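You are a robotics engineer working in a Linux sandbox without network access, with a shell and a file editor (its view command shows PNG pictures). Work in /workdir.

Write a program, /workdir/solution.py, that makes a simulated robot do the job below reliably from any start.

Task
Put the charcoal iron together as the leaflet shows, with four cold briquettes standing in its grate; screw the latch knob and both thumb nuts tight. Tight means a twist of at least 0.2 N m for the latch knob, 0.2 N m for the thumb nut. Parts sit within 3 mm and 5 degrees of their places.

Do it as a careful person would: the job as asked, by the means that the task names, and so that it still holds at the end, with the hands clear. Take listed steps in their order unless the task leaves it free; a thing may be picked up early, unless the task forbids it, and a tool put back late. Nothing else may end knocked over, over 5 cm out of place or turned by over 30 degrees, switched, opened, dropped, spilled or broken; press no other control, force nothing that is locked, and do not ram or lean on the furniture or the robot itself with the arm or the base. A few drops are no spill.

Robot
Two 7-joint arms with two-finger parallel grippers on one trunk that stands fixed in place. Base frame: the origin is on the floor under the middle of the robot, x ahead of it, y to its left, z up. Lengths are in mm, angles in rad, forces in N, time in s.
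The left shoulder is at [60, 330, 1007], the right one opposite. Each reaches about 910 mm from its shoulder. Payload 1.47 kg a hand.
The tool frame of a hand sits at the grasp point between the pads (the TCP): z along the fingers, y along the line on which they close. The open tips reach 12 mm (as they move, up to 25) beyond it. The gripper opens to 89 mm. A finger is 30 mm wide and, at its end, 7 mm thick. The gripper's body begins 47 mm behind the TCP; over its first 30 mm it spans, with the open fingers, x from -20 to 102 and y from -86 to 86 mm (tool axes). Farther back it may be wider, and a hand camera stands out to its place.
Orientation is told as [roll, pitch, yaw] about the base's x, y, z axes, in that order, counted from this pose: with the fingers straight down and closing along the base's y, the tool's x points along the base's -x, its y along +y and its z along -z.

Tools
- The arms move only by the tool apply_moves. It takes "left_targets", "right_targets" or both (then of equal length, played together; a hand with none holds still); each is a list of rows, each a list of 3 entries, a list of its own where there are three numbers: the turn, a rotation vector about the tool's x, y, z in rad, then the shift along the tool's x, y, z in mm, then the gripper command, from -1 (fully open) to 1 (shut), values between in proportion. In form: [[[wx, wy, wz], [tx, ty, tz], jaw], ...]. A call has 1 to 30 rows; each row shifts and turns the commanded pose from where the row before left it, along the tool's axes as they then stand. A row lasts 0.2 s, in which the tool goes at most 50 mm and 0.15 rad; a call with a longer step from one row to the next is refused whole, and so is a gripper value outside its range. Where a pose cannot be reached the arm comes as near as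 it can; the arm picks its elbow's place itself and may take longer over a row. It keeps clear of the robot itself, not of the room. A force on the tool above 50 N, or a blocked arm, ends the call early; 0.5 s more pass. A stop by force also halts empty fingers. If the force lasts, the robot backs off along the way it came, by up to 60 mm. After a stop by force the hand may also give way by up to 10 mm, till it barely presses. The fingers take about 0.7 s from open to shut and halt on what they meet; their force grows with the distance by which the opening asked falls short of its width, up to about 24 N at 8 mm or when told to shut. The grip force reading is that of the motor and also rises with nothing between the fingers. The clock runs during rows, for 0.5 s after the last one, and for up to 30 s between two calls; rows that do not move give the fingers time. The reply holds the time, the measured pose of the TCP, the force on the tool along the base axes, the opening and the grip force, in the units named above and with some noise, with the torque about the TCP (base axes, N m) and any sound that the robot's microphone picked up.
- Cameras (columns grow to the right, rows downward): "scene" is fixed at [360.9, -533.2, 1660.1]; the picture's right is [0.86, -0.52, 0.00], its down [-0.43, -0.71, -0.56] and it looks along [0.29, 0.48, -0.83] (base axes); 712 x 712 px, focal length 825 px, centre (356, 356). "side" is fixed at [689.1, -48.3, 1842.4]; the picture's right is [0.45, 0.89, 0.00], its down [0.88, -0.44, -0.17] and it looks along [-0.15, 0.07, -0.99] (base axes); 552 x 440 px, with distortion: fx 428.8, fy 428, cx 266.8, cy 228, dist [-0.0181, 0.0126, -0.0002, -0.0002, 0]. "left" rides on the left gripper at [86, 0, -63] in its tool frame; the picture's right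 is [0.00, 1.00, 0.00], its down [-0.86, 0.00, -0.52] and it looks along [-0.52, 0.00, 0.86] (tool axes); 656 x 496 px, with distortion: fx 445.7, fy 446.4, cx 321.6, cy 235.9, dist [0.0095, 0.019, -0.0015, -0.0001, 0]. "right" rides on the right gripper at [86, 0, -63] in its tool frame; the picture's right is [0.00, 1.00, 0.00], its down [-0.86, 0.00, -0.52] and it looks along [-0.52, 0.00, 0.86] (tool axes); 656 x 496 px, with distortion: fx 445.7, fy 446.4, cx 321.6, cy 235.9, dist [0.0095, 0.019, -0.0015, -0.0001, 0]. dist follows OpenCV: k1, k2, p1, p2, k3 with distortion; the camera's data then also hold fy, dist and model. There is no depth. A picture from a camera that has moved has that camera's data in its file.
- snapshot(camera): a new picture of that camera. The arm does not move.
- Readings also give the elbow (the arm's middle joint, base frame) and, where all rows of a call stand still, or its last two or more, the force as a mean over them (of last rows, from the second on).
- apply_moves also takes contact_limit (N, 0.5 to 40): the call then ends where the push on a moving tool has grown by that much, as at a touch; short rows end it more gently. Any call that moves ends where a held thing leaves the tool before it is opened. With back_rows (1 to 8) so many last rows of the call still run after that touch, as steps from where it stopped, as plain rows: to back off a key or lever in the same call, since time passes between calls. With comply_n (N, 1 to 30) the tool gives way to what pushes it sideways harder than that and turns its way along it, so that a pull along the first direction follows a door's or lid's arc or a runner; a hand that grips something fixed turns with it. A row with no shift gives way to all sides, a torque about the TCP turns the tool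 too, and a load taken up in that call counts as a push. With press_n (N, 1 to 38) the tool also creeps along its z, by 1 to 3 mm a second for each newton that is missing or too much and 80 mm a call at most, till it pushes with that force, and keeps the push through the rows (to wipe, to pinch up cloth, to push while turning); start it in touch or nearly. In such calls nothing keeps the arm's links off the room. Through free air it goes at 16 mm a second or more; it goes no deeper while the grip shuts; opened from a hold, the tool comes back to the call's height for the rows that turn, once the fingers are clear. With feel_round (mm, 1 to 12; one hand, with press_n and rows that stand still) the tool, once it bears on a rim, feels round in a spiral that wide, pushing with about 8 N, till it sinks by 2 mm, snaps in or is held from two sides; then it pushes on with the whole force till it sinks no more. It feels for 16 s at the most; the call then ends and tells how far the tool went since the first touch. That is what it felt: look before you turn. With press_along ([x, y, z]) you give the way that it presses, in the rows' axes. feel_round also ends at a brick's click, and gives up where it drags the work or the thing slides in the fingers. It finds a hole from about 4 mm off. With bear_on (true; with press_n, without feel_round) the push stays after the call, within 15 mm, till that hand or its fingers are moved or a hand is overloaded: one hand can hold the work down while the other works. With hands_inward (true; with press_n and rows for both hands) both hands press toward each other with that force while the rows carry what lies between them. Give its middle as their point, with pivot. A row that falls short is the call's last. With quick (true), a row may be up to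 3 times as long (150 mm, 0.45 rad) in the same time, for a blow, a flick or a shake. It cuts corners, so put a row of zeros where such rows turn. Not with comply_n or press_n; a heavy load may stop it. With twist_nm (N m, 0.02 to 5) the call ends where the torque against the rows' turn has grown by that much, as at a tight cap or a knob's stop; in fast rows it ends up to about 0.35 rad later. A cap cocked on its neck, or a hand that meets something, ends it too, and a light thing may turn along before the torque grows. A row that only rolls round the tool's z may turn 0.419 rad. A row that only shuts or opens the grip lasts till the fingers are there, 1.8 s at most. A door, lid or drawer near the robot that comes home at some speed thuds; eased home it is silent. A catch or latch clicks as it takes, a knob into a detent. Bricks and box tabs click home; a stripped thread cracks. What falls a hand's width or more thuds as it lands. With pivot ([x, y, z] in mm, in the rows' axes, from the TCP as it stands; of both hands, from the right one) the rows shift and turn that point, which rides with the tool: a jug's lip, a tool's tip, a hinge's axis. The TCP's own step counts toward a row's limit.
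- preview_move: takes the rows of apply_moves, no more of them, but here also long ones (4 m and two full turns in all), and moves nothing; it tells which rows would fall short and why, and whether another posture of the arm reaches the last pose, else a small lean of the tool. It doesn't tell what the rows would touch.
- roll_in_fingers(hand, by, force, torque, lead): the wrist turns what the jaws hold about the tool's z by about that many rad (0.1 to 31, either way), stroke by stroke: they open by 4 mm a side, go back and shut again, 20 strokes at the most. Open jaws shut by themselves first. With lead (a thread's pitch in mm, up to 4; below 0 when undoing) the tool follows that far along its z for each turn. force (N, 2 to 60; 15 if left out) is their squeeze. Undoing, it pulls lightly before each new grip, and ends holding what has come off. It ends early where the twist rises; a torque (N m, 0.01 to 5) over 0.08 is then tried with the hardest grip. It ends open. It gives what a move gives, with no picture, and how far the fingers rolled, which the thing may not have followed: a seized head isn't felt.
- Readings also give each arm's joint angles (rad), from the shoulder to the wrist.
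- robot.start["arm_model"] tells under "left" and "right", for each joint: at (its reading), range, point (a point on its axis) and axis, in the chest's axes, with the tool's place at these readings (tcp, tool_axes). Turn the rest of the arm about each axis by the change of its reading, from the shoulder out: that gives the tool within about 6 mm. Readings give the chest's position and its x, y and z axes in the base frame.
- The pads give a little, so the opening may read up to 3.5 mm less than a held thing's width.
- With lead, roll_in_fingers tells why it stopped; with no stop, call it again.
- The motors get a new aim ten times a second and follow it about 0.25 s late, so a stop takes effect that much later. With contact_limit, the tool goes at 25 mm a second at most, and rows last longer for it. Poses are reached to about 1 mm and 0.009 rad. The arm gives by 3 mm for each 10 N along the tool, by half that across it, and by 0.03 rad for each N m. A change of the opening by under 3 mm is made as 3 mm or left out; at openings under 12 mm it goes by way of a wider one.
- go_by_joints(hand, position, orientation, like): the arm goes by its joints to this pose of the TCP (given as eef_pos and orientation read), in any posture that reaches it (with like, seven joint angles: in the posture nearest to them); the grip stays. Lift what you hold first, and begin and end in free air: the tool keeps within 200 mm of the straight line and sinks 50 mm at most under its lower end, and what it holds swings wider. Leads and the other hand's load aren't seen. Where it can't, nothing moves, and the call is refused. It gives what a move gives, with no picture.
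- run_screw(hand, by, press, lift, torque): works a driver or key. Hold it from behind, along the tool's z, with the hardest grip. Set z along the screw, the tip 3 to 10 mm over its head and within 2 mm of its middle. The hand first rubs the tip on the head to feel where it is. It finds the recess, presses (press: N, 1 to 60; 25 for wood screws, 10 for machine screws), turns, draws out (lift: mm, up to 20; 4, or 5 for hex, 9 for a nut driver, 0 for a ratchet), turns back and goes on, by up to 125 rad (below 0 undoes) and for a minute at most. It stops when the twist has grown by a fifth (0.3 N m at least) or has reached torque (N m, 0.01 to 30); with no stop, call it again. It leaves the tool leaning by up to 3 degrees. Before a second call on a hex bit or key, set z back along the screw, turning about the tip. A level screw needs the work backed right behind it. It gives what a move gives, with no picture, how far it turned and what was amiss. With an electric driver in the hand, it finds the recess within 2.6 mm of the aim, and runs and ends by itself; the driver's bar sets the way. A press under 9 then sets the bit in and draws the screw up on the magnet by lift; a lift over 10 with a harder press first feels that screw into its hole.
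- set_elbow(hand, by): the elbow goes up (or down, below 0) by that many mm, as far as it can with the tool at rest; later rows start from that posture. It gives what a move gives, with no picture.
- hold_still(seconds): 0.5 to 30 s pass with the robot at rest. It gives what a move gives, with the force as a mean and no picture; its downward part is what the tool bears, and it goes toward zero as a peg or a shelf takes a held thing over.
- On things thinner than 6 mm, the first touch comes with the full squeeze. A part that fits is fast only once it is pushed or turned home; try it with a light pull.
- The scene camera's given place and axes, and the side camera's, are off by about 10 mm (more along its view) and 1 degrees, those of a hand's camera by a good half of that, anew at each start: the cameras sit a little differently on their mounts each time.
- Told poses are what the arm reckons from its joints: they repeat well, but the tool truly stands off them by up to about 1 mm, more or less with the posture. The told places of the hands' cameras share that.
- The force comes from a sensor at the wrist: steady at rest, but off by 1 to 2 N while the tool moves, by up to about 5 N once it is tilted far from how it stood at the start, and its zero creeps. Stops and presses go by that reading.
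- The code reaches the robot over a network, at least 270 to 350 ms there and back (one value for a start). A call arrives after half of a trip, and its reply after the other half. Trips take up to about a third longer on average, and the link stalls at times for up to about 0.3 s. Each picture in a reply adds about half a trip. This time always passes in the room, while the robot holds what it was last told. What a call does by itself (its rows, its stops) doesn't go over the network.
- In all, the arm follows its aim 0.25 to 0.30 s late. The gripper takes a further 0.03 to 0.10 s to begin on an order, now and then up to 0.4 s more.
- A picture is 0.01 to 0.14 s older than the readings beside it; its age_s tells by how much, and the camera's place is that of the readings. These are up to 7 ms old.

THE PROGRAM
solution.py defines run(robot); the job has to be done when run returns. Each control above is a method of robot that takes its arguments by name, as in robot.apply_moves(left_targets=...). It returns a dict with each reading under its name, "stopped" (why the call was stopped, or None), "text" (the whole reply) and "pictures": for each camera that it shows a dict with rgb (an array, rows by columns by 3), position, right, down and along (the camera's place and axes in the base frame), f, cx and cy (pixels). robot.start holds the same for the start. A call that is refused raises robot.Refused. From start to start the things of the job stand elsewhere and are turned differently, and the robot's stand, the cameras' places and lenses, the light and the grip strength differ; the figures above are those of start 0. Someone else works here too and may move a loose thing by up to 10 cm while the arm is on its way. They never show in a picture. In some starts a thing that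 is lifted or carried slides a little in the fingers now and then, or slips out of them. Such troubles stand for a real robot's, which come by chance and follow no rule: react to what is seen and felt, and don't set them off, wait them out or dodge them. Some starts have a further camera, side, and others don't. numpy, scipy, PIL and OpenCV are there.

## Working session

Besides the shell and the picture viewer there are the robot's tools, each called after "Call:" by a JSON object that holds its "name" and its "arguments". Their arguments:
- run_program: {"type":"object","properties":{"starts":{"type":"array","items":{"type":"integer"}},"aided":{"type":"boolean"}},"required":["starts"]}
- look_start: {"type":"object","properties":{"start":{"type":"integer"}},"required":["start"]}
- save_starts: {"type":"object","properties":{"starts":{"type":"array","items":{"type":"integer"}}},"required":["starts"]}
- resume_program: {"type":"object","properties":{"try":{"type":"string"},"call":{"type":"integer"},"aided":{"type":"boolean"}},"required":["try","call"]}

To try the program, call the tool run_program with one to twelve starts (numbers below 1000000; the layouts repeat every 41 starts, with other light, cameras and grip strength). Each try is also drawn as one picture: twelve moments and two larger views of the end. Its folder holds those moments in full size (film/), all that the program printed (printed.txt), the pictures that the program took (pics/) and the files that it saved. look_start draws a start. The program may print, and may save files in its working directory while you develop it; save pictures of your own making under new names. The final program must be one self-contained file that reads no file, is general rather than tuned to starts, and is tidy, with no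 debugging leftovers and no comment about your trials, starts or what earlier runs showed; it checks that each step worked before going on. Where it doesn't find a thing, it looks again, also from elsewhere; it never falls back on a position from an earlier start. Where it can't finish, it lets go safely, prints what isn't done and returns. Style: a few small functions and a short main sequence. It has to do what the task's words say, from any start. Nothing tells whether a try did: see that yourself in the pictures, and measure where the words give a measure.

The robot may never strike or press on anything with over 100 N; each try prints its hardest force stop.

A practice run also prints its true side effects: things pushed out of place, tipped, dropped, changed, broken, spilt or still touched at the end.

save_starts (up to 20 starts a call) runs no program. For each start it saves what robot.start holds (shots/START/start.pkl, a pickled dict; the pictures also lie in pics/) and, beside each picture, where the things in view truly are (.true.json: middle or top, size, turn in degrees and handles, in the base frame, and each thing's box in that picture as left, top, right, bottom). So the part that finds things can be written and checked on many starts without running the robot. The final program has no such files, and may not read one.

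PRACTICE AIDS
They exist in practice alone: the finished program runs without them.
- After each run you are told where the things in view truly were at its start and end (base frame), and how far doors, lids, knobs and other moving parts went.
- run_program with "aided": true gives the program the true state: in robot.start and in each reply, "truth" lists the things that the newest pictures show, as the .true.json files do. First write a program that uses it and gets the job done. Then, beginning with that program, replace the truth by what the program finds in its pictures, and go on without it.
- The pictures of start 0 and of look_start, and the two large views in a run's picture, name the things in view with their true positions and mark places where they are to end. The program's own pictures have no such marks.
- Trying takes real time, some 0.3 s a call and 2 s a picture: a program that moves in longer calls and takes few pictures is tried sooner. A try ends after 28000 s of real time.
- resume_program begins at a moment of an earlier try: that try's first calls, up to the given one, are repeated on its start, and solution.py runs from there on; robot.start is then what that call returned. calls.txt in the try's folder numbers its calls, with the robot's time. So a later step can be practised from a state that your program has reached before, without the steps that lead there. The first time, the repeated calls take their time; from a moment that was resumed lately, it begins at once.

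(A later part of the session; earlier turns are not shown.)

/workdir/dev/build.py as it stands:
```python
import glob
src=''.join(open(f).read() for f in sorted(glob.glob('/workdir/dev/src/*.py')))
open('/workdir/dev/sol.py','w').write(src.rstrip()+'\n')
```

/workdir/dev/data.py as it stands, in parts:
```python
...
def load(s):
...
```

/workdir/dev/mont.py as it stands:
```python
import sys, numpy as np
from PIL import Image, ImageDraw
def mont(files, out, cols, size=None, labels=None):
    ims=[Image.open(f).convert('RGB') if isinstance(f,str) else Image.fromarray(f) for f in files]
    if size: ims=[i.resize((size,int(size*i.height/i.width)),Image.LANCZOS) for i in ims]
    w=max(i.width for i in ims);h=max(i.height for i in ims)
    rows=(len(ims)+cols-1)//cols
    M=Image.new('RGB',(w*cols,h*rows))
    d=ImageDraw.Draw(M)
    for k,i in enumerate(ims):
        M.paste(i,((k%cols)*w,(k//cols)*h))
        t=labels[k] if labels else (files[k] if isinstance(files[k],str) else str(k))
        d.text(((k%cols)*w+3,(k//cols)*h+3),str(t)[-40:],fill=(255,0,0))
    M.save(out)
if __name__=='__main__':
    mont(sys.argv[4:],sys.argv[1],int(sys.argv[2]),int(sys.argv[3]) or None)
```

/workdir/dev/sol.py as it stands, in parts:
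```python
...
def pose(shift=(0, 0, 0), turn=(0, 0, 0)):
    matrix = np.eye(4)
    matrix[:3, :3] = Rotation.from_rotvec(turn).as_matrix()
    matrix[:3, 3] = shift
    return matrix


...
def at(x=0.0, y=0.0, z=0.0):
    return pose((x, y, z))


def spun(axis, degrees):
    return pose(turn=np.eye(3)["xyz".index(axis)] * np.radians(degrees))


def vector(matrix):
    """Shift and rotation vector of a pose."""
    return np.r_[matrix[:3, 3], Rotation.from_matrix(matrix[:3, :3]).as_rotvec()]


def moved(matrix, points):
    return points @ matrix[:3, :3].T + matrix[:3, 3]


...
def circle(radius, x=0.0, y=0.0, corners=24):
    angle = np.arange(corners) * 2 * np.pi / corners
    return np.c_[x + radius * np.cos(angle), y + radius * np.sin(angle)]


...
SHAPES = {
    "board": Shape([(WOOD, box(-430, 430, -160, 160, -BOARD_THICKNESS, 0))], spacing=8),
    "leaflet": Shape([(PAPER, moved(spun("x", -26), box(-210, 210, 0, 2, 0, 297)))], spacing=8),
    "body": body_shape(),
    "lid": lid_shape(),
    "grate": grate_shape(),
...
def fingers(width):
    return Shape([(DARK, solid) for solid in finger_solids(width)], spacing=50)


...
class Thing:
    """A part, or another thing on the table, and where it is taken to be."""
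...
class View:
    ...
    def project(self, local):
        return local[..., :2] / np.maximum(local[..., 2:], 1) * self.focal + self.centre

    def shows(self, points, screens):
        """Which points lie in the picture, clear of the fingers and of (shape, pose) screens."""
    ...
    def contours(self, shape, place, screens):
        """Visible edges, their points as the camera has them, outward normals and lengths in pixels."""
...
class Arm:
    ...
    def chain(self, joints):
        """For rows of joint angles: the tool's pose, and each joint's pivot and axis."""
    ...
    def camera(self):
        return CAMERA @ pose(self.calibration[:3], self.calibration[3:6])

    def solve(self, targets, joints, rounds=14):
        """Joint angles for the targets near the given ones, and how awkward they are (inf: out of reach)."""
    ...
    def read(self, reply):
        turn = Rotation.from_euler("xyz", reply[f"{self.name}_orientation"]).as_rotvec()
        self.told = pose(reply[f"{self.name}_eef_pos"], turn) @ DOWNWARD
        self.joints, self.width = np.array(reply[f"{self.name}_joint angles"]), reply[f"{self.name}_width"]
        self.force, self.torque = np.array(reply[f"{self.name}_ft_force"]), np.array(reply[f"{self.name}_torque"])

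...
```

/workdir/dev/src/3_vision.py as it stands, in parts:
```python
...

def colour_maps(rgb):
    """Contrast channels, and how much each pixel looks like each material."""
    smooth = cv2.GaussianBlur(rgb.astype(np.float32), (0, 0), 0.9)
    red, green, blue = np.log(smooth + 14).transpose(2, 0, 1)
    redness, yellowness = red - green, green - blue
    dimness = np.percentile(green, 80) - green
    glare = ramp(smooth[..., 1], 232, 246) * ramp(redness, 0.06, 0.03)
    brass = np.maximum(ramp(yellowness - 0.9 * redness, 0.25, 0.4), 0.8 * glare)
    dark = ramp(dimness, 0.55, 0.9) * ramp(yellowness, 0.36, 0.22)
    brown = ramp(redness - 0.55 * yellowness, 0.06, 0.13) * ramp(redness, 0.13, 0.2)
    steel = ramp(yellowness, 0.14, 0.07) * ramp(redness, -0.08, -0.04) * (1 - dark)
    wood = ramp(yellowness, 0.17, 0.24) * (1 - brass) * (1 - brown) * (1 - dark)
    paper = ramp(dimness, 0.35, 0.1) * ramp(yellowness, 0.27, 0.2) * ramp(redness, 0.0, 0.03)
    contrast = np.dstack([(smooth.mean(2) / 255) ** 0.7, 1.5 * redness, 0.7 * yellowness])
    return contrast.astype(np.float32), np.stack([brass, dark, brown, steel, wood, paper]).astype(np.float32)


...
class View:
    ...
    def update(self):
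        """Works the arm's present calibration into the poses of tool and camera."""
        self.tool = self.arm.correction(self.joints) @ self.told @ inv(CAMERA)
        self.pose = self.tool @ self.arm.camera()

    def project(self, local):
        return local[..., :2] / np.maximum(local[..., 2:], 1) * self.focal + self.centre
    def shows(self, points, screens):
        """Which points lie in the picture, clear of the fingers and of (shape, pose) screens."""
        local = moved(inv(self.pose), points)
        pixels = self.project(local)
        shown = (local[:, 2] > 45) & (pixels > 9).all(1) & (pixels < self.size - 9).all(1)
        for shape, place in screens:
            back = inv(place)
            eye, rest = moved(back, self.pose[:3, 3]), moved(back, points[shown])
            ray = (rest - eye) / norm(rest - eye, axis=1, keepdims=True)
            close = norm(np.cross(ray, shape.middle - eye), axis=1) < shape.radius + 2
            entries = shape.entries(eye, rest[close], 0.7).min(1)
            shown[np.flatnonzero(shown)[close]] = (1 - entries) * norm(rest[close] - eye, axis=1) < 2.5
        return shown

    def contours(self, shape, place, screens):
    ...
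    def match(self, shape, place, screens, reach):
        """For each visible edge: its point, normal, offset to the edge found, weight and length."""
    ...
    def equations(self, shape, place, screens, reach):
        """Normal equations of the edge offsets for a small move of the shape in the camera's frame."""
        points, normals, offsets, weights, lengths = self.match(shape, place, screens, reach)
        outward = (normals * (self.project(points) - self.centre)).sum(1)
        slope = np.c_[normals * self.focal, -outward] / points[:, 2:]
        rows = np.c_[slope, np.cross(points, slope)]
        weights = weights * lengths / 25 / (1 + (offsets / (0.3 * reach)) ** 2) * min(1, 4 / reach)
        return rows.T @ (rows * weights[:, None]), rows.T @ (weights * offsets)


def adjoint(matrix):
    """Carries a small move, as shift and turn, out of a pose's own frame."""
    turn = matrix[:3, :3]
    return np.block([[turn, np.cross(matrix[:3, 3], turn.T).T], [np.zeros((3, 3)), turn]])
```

View /tmp/m.png

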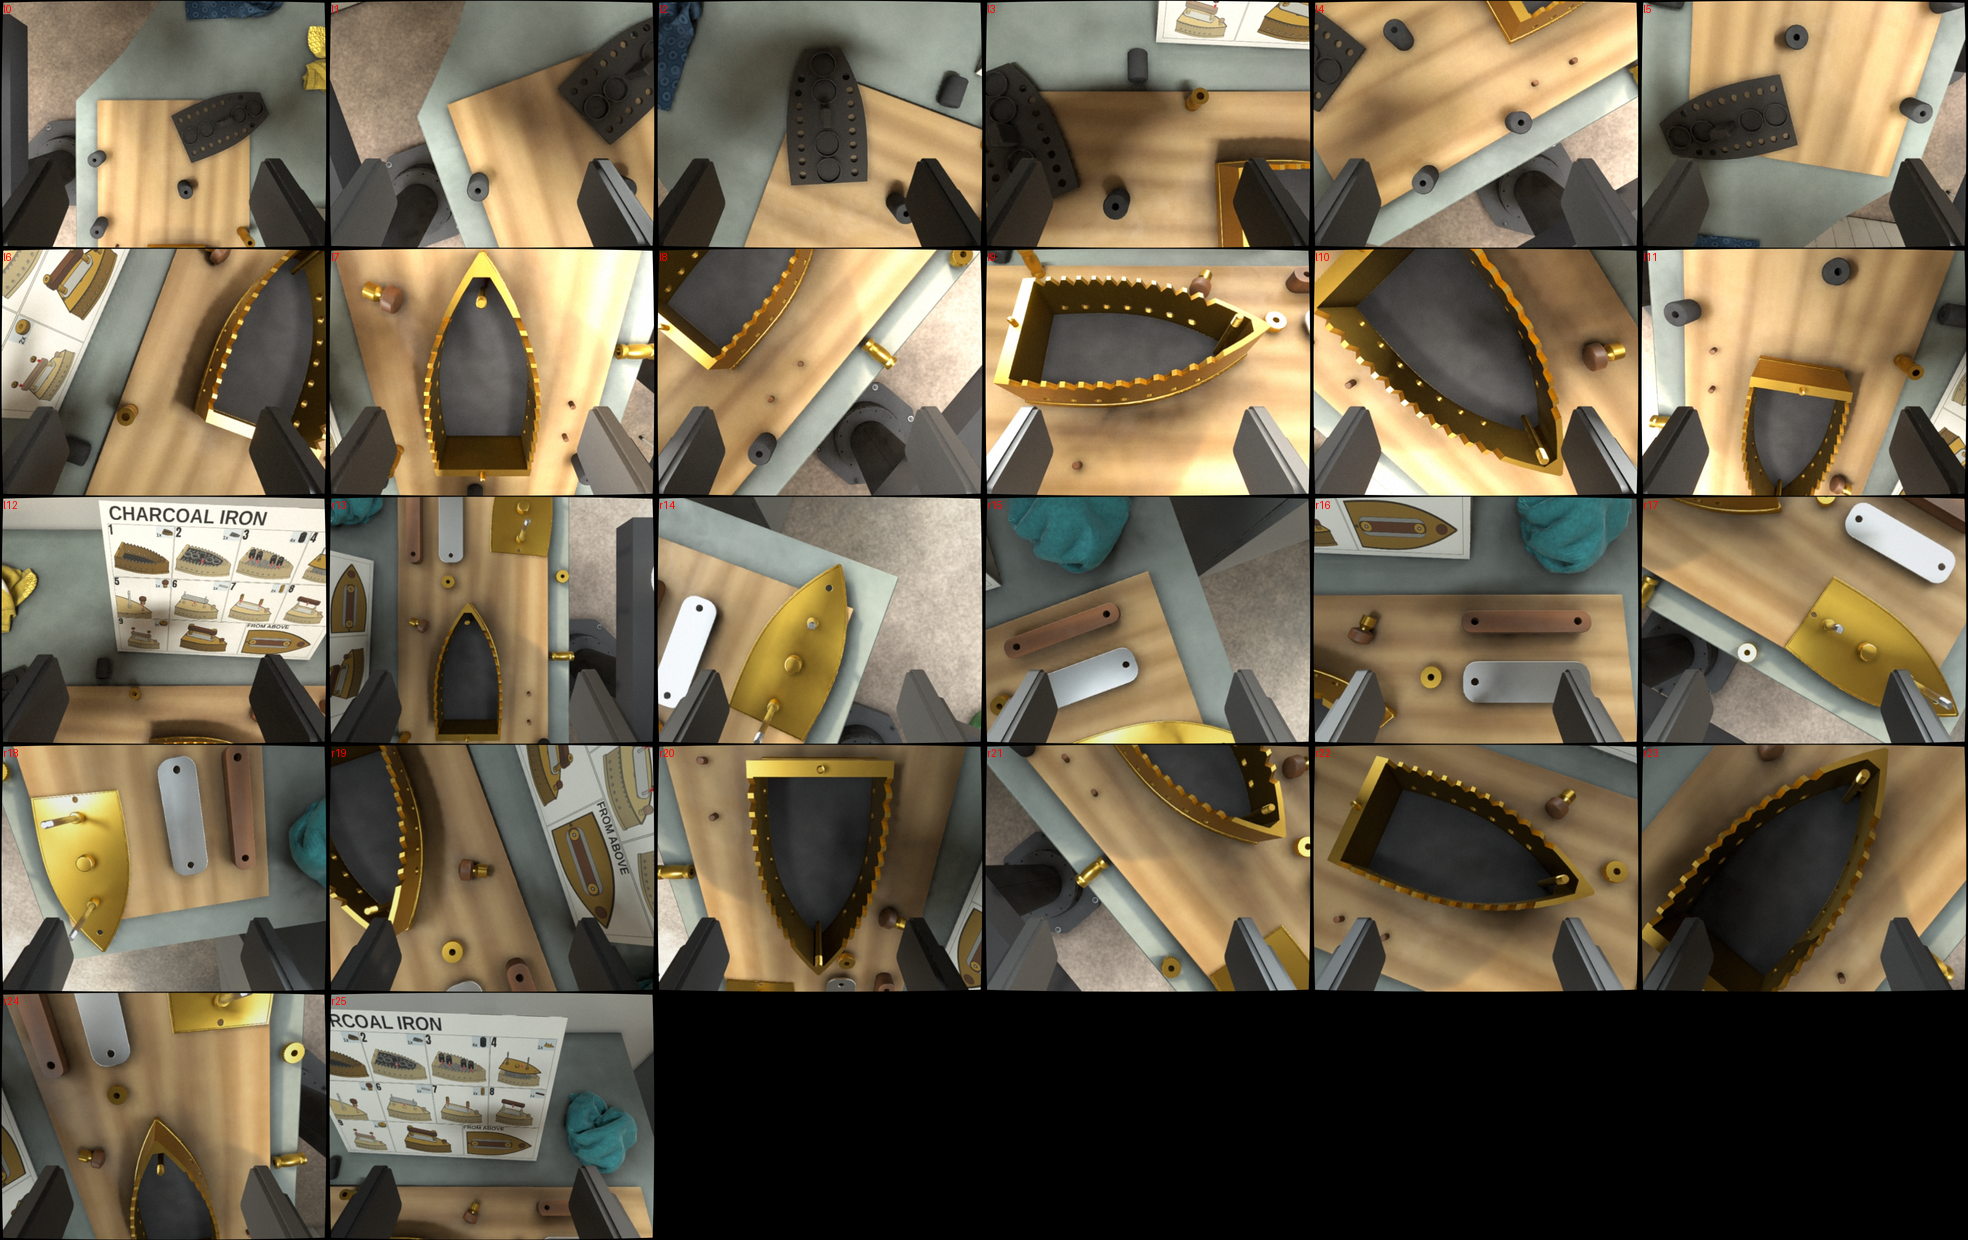

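```bash
cd /workdir && python3 - <<'E'
s=open('dev/src/3_vision.py').read()
s=s.replace('''        self.pose = self.tool @ self.arm.camera()
''','''        self.pose = self.tool @ self.arm.camera()
        self.fingers = fingers(round(self.width)), self.tool
''')
s=s.replace('''        for shape, place in screens:
            back = inv(place)
            eye, rest = moved(back, self.pose[:3, 3]), moved(back, points[shown])
            ray = (rest - eye) / norm(rest - eye, axis=1, keepdims=True)
            close = norm(np.cross(ray, shape.middle - eye), axis=1) < shape.radius + 2
            entries = shape.entries(eye, rest[close], 0.7).min(1)
            shown[np.flatnonzero(shown)[close]] = (1 - entries) * norm(rest[close] - eye, axis=1) < 2.5
        return shown
''','''        eye = self.pose[:3, 3]
        depths = norm(points - eye, axis=1)
        rays = (points - eye) / depths[:, None]
        for shape, place in (self.fingers, *screens):
            toward = moved(place, shape.middle) - eye
            close = shown & ((rays @ toward) ** 2 > toward @ toward - (shape.radius + 2) ** 2)
            if close.any():
                back = inv(place)
                entries = shape.entries(moved(back, eye), moved(back, points[close]), 0.7).min(1)
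                shown[close] = (1 - entries) * depths[close] < 2.5
        return shown
''')
s=s.replace('''        return rows.T @ (rows * weights[:, None]), rows.T @ (weights * offsets)
''','''        matrix = rows.T @ (rows * weights[:, None])
        trust = inv(np.eye(6) + matrix * VIEW_SPREAD ** 2)
        return trust @ matrix, trust @ rows.T @ (weights * offsets)
''')
s=s.replace('''def colour_maps(rgb):''','''VIEW_SPREAD = np.array([0.1, 0.1, 0.1, 4e-4, 4e-4, 4e-4])


def colour_maps(rgb):''')
s+='''

def spreads(across, up, tilt, turn):
    """Standard deviations of a pose, from millimetres and degrees."""
    return np.r_[across, across, up, np.radians([tilt, tilt, turn])]


def fit(shape, place, views, screens, reaches, spread, axes=np.eye(4)):
    """The pose near a given one that suits the views best; the spread is told along the axes."""
    centre = at(*moved(place, shape.middle)) @ pose(turn=vector(axes)[3:])
    start = inv(centre) @ place
    change = np.zeros(6)
    for reach in reaches:
        matrix, side = np.diag(spread ** -2.0), -change / spread ** 2
        for view in views:
            lever = adjoint(inv(view.pose) @ centre @ at(*change[:3]))
            rows, offsets = view.equations(shape, place, screens, reach)
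            matrix, side = matrix + lever.T @ rows @ lever, side + lever.T @ offsets
        step = np.linalg.solve(matrix, side)
        change = np.r_[change[:3] + step[:3], vector(pose(turn=step[3:]) @ pose(turn=change[3:]))[3:]]
        place = centre @ pose(change[:3], change[3:]) @ start
    return place


def support(shape, place, views, screens):
    """The share of the shape's visible edges that the views bear out."""
    found, expected = 0, 40
    for view in views:
        _, _, offsets, weights, lengths = view.match(shape, place, screens, 3)
        found += (weights * np.exp(-0.5 * (offsets / 1.1) ** 2)) @ lengths
        expected += lengths.sum()
    return found / expected


def screens_for(things, *left_out):
    return [(thing.shape, thing.pose) for thing in things if thing not in left_out]


def calibrate(arms, things, views, reaches):
    """Fits the cameras' mounts, the joints' offsets and the poses of the things all together."""
    spread = np.r_[np.tile(np.r_[[5] * 3, [0.01] * 3, [0.004] * 6], len(arms)), np.tile(spreads(30, 30, 3, 10), len(things))]
    for reach in reaches:
        matrix, side = np.diag(spread ** -2.0), np.zeros(len(spread))
        side[:12 * len(arms)] = -np.concatenate([arm.calibration for arm in arms]) / spread[:12 * len(arms)] ** 2
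        for view, (k, thing) in itertools.product(views, enumerate(things)):
            rows, offsets = view.equations(thing.shape, thing.pose, screens_for(things, thing), reach)
            _, pivots, axes = (array[0] for array in view.arm.chain(view.joints))
            twists = np.c_[np.cross(pivots, axes), axes][:6].T
            lever = np.c_[-np.eye(6), -adjoint(inv(view.pose)) @ twists, adjoint(inv(view.pose) @ thing.pose)]
            used = np.r_[12 * arms.index(view.arm) + np.arange(12), 12 * len(arms) + 6 * k + np.arange(6)]
            matrix[np.ix_(used, used)] += lever.T @ rows @ lever
            side[used] += lever.T @ offsets
        steps = np.linalg.solve(matrix, side)
        for arm, step in zip(arms, steps[:12 * len(arms)].reshape(-1, 12)):
            arm.calibration += step
        for thing, step in zip(things, steps[12 * len(arms):].reshape(-1, 6)):
            thing.pose = thing.pose @ pose(step[:3], step[3:])
        for view in views:
            view.update()
'''
open('dev/src/3_vision.py','w').write(s)
E
cat >> dev/data.py <<'E'
def true_pose(t):
    k=t['kind'];sh=SHAPES[k];c=np.array(t['centre'],float)
    if k=='board': return at(*c)@spun('z',t['yaw'])
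    if k=='grate': return at(*c)@spun('z',t['yaw'])@at(0,0,-23)
    return at(*c)@spun('z',t['yaw'])@spun('x',t['tilt'])@at(*-sh.middle)
def big(T): return [Thing(t['kind'],true_pose(t)) for t in T if t['kind'] in('board','body','lid','grate','shield','handle')]
np.set_printoptions(precision=2,suppress=True,linewidth=200)
E
python3 dev/build.py; cat > dev/c1.py <<'E'
import sys,time
from data import *
for s in map(int,sys.argv[1:]):
    arms,views,T=load(s);A=list(arms.values());th=big(T);P0=[t.pose for t in th]
    t0=time.time()
    calibrate(A,th[:0]+[t for t in th if t.kind=='board'],views,(24,16,10))
    calibrate(A,th,views,(10,6,4,3,3))
    print(s,'time',round(time.time()-t0,1))
    for a in A: print('  ',a.calibration[:3],1000*a.calibration[3:6],1000*a.calibration[6:])
    for t,p in zip(th,P0):
        d=vector(inv(p)@t.pose);print('  ',t.kind,t.pose[:3,3]-p[:3,3],np.degrees(d[3:]),round(support(t.shape,t.pose,views,screens_for(th,t)),2))
    pickle.dump(([a.calibration for a in A],[(t.kind,t.pose) for t in th]),open(f'/tmp/cal{s}.pkl','wb'))
E
cd dev && python3 c1.py 1 2 7
```

```text
1 time 2.2
   [0.88 5.43 3.67] [-7.37  7.17 -3.19] [ 0.47 -0.92 -1.08  1.5   0.29 -0.14]
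   [ 2.48 -2.19 -5.08] [ 2.13  2.49 -1.67] [ 1.58  0.09 -0.44  0.76 -0.87 -0.9 ]
   grate [-0.75  0.61 -0.61] [-0.06 -0.13  0.29] 0.63
   lid [ 0.01 -0.18 -1.58] [-0.49 -0.22  0.29] 0.67
   shield [0.44 0.77 1.08] [-0.49  0.21  0.15] 0.83
   handle [0.96 0.64 0.42] [1.48 0.21 0.2 ] 0.81
   body [-0.06  0.74  0.31] [-0.05  0.09  0.05] 0.67
   board [ 0.14  0.49 -0.16] [-0.12 -0.02  0.1 ] 0.88
2 time 2.4
   [ 1.37  5.8  -0.37] [-3.01  2.09 -5.73] [ 0.61 -0.72 -0.69  1.36 -0.06 -0.71]
   [ 5.04  0.09 -5.38] [-6.12 -7.35 -9.78] [ 0.12  0.5   0.49 -0.74  0.58  0.56]
   grate [-0.68  0.   -0.18] [-0.21  0.05 -0.19] 0.66
   lid [ 0.1  -0.73 -0.9 ] [-0.43  0.09  0.06] 0.63
   shield [0.39 0.13 0.76] [-0.2   0.18  0.21] 0.83
   handle [0.66 0.   0.17] [-1.54  0.18  0.31] 0.84
   body [0.09 0.38 0.34] [-0.13  0.13  0.03] 0.68
   board [ 0.04  0.07 -0.25] [-0.03 -0.03  0.05] 0.92
7 time 2.2
   [ 0.63  4.13 11.42] [ -5.34  -0.94 -11.82] [ 1.81 -0.15 -0.17 -0.39  1.28 -0.  ]
   [-2.62  3.38 -6.4 ] [-1.87  3.76  1.67] [ 0.07 -0.29 -0.03 -1.16  0.31  1.05]
   grate [-0.27 -0.56  0.13] [-0.05  0.13  0.46] 0.68
   lid [ 0.5  -0.64  0.07] [ 0.02  0.16 -0.04] 0.67
   shield [0.54 0.08 1.33] [-0.11  0.1   0.15] 0.87
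   handle [0.74 0.09 1.31] [-1.22 -0.19 -0.28] 0.82
   body [0.33 0.17 0.75] [0.02 0.02 0.02] 0.7
   board [ 0.24  0.08 -0.01] [ 0.05 -0.05  0.05] 0.94
```

```bash
cd /workdir/dev && cat >> data.py <<'E'
def loadcal(s):
    arms,views,T=load(s);c,th=pickle.load(open(f'/tmp/cal{s}.pkl','rb'))
    for a,x in zip(arms.values(),c): a.calibration=x
    for v in views: v.update()
    return arms,views,T,[Thing(*x) for x in th]
def crop(v,t,size=480,margin=12,others=()):
    px=v.project(moved(inv(v.pose)@t.pose,t.shape.corners));lo=px.min(0)-margin;hi=px.max(0)+margin
    sc=size/(hi-lo).max();M=np.array([[sc,0,-lo[0]*sc],[0,sc,-lo[1]*sc]])
    im=cv2.warpAffine(v.rgb,M,(size,size),flags=cv2.INTER_CUBIC);im=(255*(im/255.)**.7).astype(np.uint8)
    c,p,n,l=v.contours(t.shape,t.pose,screens_for(others,t))
    for q in v.project(p): cv2.circle(im,tuple(np.round((q-lo)*sc*16).astype(int).tolist()),14,(255,0,255),-1,cv2.LINE_AA,4)
    return im
def best_views(t,views,th,n):
    return sorted(views,key=lambda v:-v.contours(t.shape,t.pose,screens_for(th,t))[3].sum())[:n]
E
python3 c1.py 4 5 9 13 17 19 21 26 30 | grep -v '^   \[' | awk '{printf "%s ", $0; if ($1=="board") print ""}' | sed 's/  */ /g' | cut -c1-330; python3 - <<'E'
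from data import *
from mont import mont
arms,views,T,th=loadcal(2)
ims=[]
for k in('grate','lid','handle'):
    t=[t for t in th if t.kind==k][0]
    ims+=[crop(v,t,640,others=th) for v in best_views(t,views,th,3 if k!='handle' else 3)]
mont(ims,'/tmp/m.png',3)
E
```

```text
4 time 2.6 grate [ 0.88 0.07 -0.25] [ 0.03 -0.19 -0.46] 0.61 lid [-0.02 -0.53 -1.7 ] [-0.51 -0.23 -0.01] 0.67 shield [0.35 0.17 1.54] [-0.32 0.15 0.05] 0.8 handle [ 0.71 -0.1 1.18] [ 1.52 -0.03 0.06] 0.79 body [0.27 0.02 0.82] [-0.15 0.03 -0.03] 0.63 board [0.12 0.09 0.38] [0.1 0.01 0.01] 0.89 
5 time 2.8 grate [ 0.91 -2.05 -0.75] [ 6.31 -0.1 0.38] 0.5 lid [ 0.23 -0.32 -0.46] [-0.07 0.15 -0.03] 0.64 shield [0.42 0.38 0.77] [-0.15 0.06 0.05] 0.84 handle [0.86 0.33 0.46] [-1.2 0.02 -0.04] 0.82 body [0.26 0.59 0.22] [-0.15 0.14 0.01] 0.66 board [ 0.25 0.45 -0.33] [0.04 0.02 0.01] 0.96 
9 time 2.6 grate [ 0.74 0.14 -0.24] [ 0.11 -0.15 0.22] 0.69 lid [-0.19 -1.18 -0.8 ] [-0.08 -0.14 -0.2 ] 0.62 shield [ 0.41 -0.03 1.34] [0.57 0.15 0.03] 0.81 handle [ 0.69 -0.06 1.08] [-1.54 -0.27 0.04] 0.86 body [ 0.28 -0.02 0.56] [-0.17 0.06 -0.03] 0.64 board [ 0.4 0.05 -0.04] [ 0. -0.02 0.02] 0.88 
13 time 2.6 grate [-0.05 0.14 -0.63] [ 0.26 0.05 -0.39] 0.63 lid [-0.14 -0.18 -1.81] [-0.56 -0.08 0.05] 0.64 shield [0.08 0.64 1.64] [-0.01 0.23 0.15] 0.78 handle [0.55 0.48 1.17] [1.44 0.19 0.12] 0.78 body [0.06 0.47 0.75] [-0.13 0.14 0.02] 0.6 board [0.09 0.43 0.37] [-0.05 -0.06 0.03] 0.85 
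17 time 2.4 grate [-0.57 -0.62 0.13] [ 0.22 0.06 -0.44] 0.61 lid [-0.28 -0.33 -0.81] [-0.91 -0.21 -0.31] 0.63 shield [-0.15 0.11 2.06] [0.7 0.48 0.11] 0.83 handle [-0.06 0.23 1.47] [-0.29 0.18 0.36] 0.75 body [-0.55 0.1 1.11] [-0.12 0.05 -0.03] 0.62 board [-0.31 0.1 0.85] [-0.21 -0.04 0.05] 0.87 
19 time 2.5 grate [ 0.12 -0.02 -0.38] [-0.31 0.23 0.26] 0.64 lid [ 0.02 -0.32 -1.17] [-0.34 0.12 0.05] 0.62 shield [0.09 0.44 1.15] [-0.53 -0.09 0.15] 0.79 handle [0.5 0.31 1.08] [-1.14 0.06 -0.12] 0.8 body [-0.1 0.55 0.58] [-0.15 0.13 0.08] 0.65 board [ 0.16 0.42 -0.06] [-0.02 -0. 0.03] 0.88 
21 time 2.3 grate [-0.08 0.92 -0.17] [ 0.17 -0.32 0.23] 0.68 lid [ 0.19 0.83 -1.16] [-0.22 -0.48 0.15] 0.66 shield [-0.02 0.69 0.71] [-0.37 0.14 0.08] 0.84 handle [0.24 0.35 0.5 ] [ 0.92 -0.18 0.21] 0.83 body [0.07 1.73 0.35] [ 0.02 0.23 -0.01] 0.67 board [ 0.06 0.86 -0.22] [ 0.02 0.02 -0.02] 0.92 
26 time 2.4 grate [0.33 0.11 0.16] [-0.03 -0.2 0.12] 0.69 lid [ 0.46 -0.14 -0.05] [ 0.04 0.12 -0.01] 0.66 shield [0.47 0.63 1.1 ] [0.3 0.07 0.08] 0.85 handle [0.85 0.54 0.71] [1.34 0.32 0.39] 0.85 body [0.34 0.66 0.54] [-0. 0.15 0.04] 0.71 board [ 0.25 0.62 -0.22] [0.12 0.03 0.03] 0.95 
30 time 3.3 grate [-0.34 1.27 0.61] [-0.11 -0.06 0.13] 0.57 lid [ 0.7 0.06 -0.63] [-0.33 0. 0.17] 0.62 shield [1.02 1.29 1.81] [-0.4 0.2 0.28] 0.84 handle [0.99 1.12 0.6 ] [ 0.75 -0.38 0.49] 0.79 body [0.18 1.31 0.82] [-0.13 0.08 0.09] 0.64 board [0.2 1.1 0.46] [-0.05 -0.01 0.15] 0.89 
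```

View /tmp/m.png

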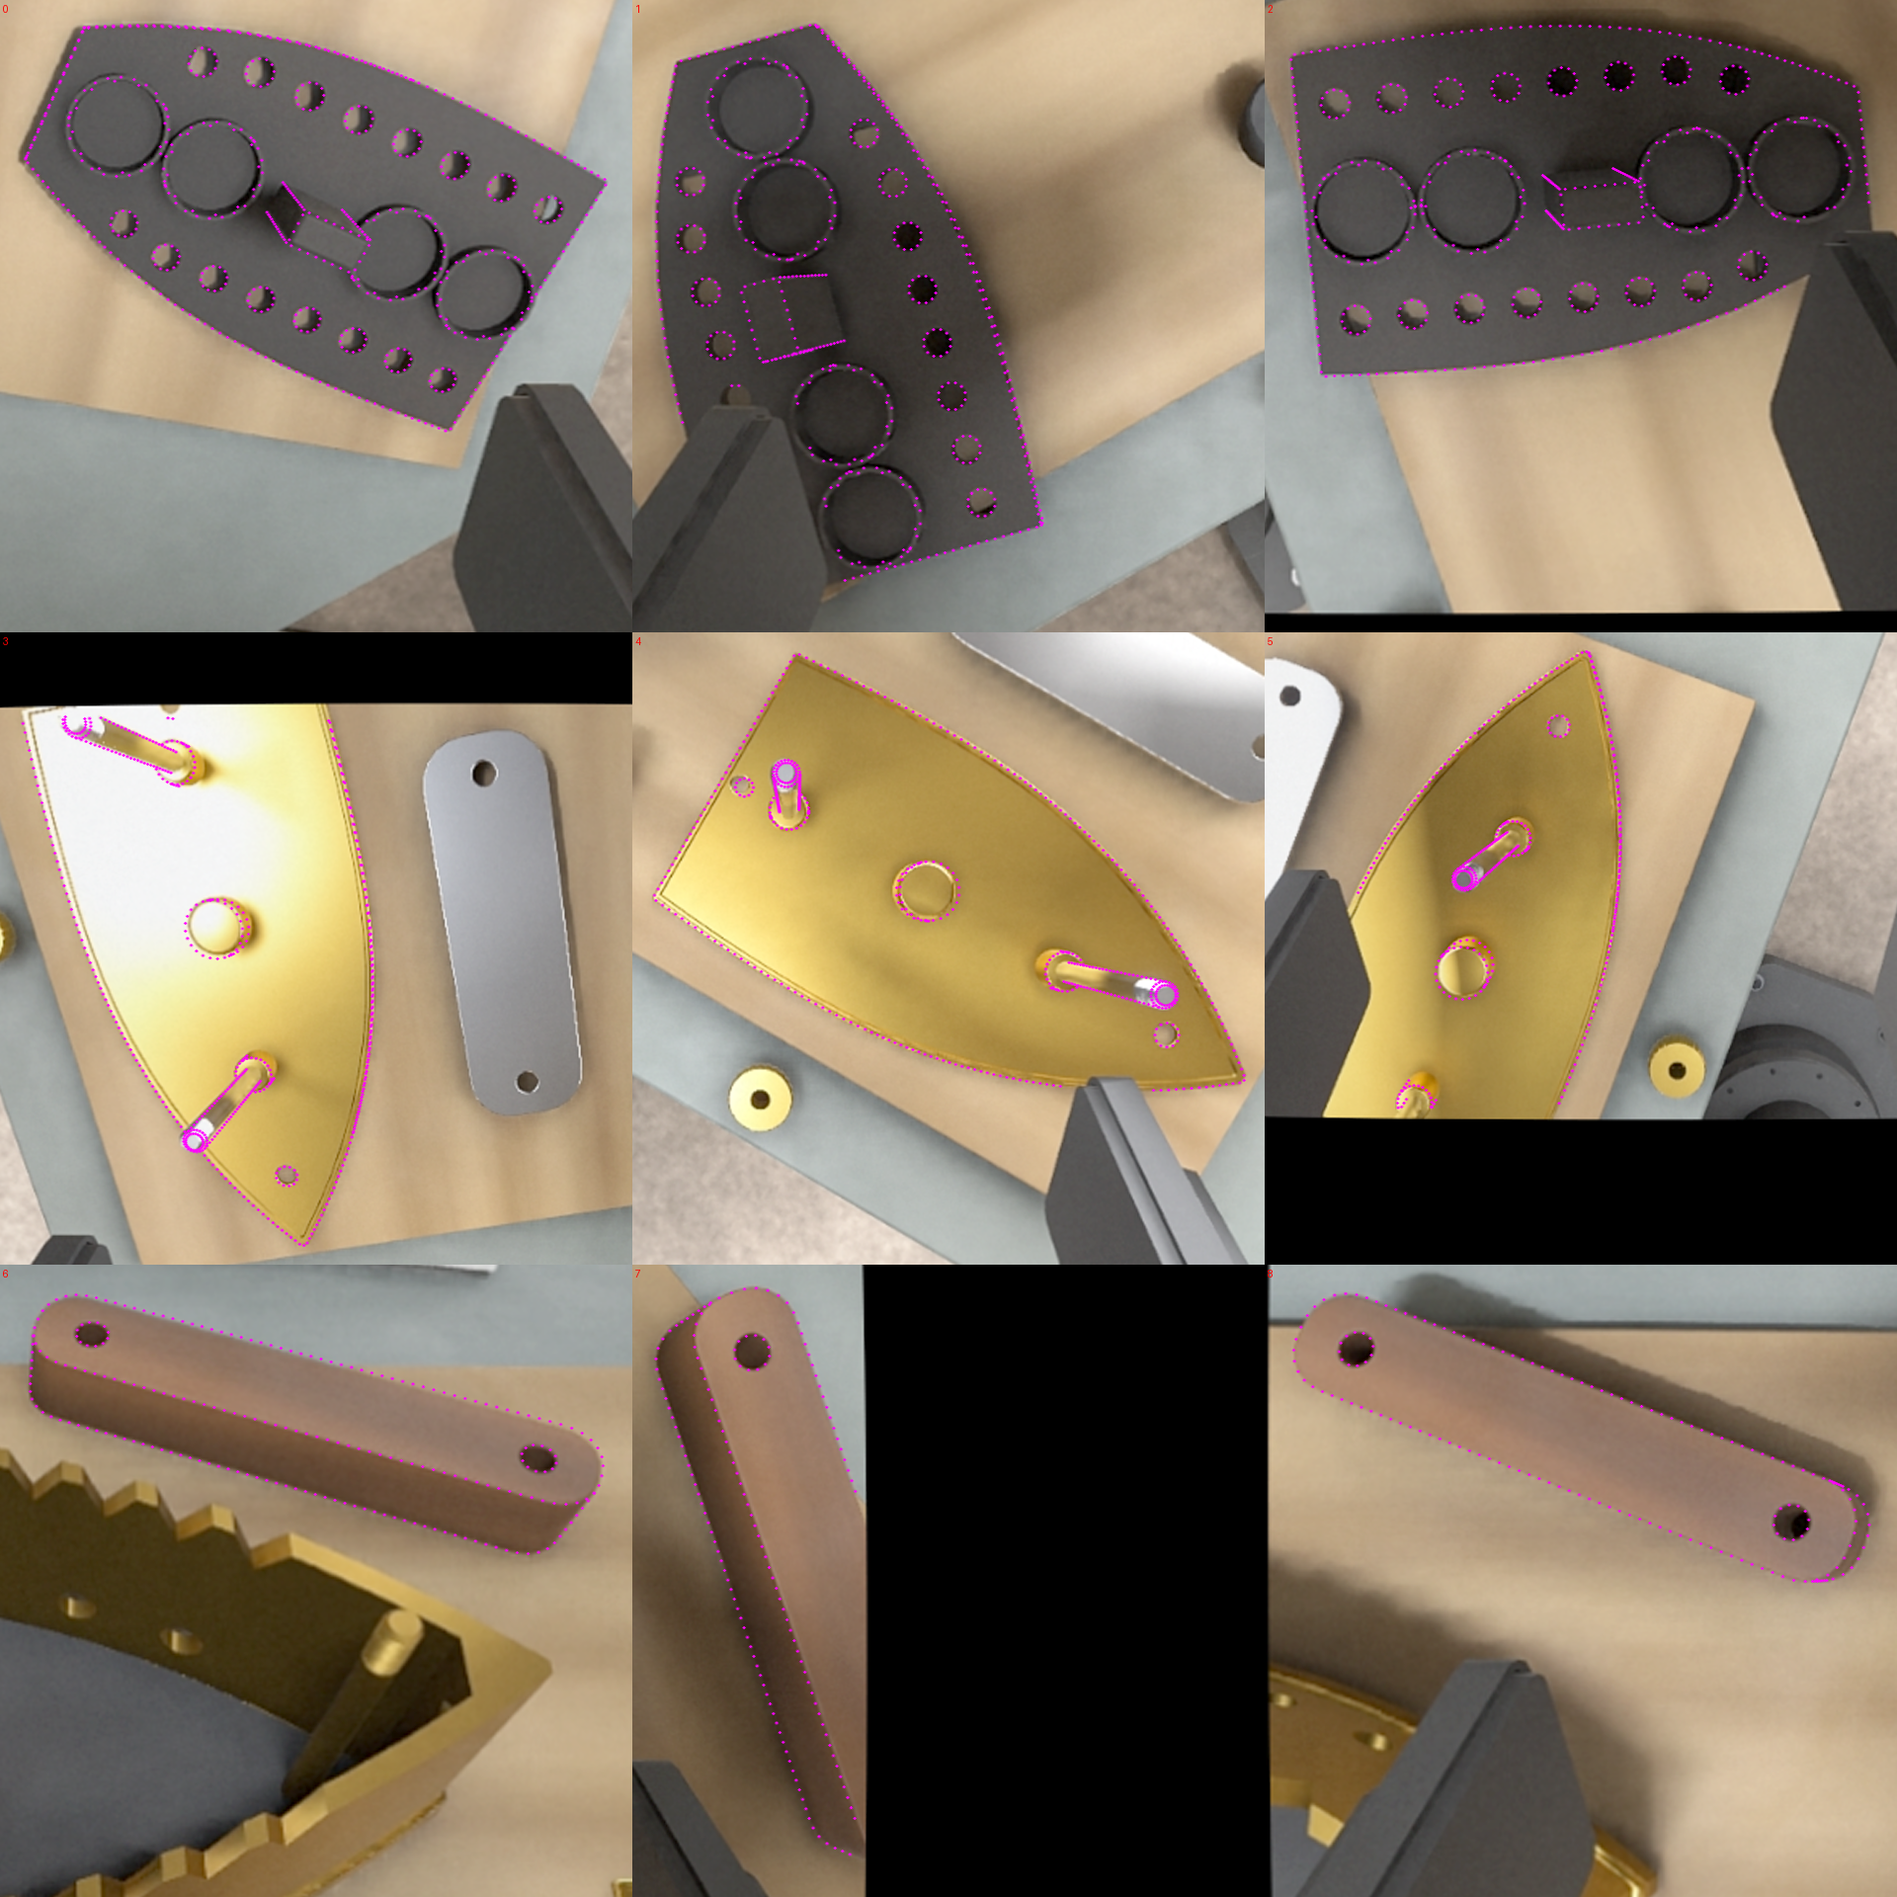

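```bash
cd /workdir/dev && cat >> data.py <<'E'
def zoom(v,P,mm=60,size=480,things=(),all=None):
    l=moved(inv(v.pose),np.array(P,float));q=v.project(l);r=mm/2*v.focal[0]/l[2];lo=q-r;sc=size/(2*r)
    im=cv2.warpAffine(v.rgb,np.array([[sc,0,-lo[0]*sc],[0,sc,-lo[1]*sc]]),(size,size),flags=cv2.INTER_CUBIC);im=(255*(im/255.)**.7).astype(np.uint8)
    for t in things:
        c,p,n,l=v.contours(t.shape,t.pose,screens_for(things if all is None else all,t))
        for q in v.project(p): cv2.circle(im,tuple(np.round((q-lo)*sc*16).astype(int).tolist()),18,(255,0,255),-1,cv2.LINE_AA,4)
    return im
E
python3 - <<'E'
from data import *
from mont import mont
ims=[];
for s in (26,7):
  arms,views,T,th=loadcal(s)
  t=[t for t in th if t.kind=='lid'][0]
  for p in ((-30,0,10),(-110,0,10),(100,0,4)):
    P=moved(t.pose,np.array(p,float));vs=[v for v in views if v.shows(P[None]+(0,0,12),screens_for(th,t))[0]]
    vs.sort(key=lambda v:(v.pose[2,3]-P[2])/norm(v.pose[:3,3]-P)+norm(v.pose[:3,3]-P)/1000)
    ims+=[zoom(v,P,70,400,[t]) for v in vs[:2]]
mont(ims,'/tmp/m.png',4)
E
```

```text
(no output)
```

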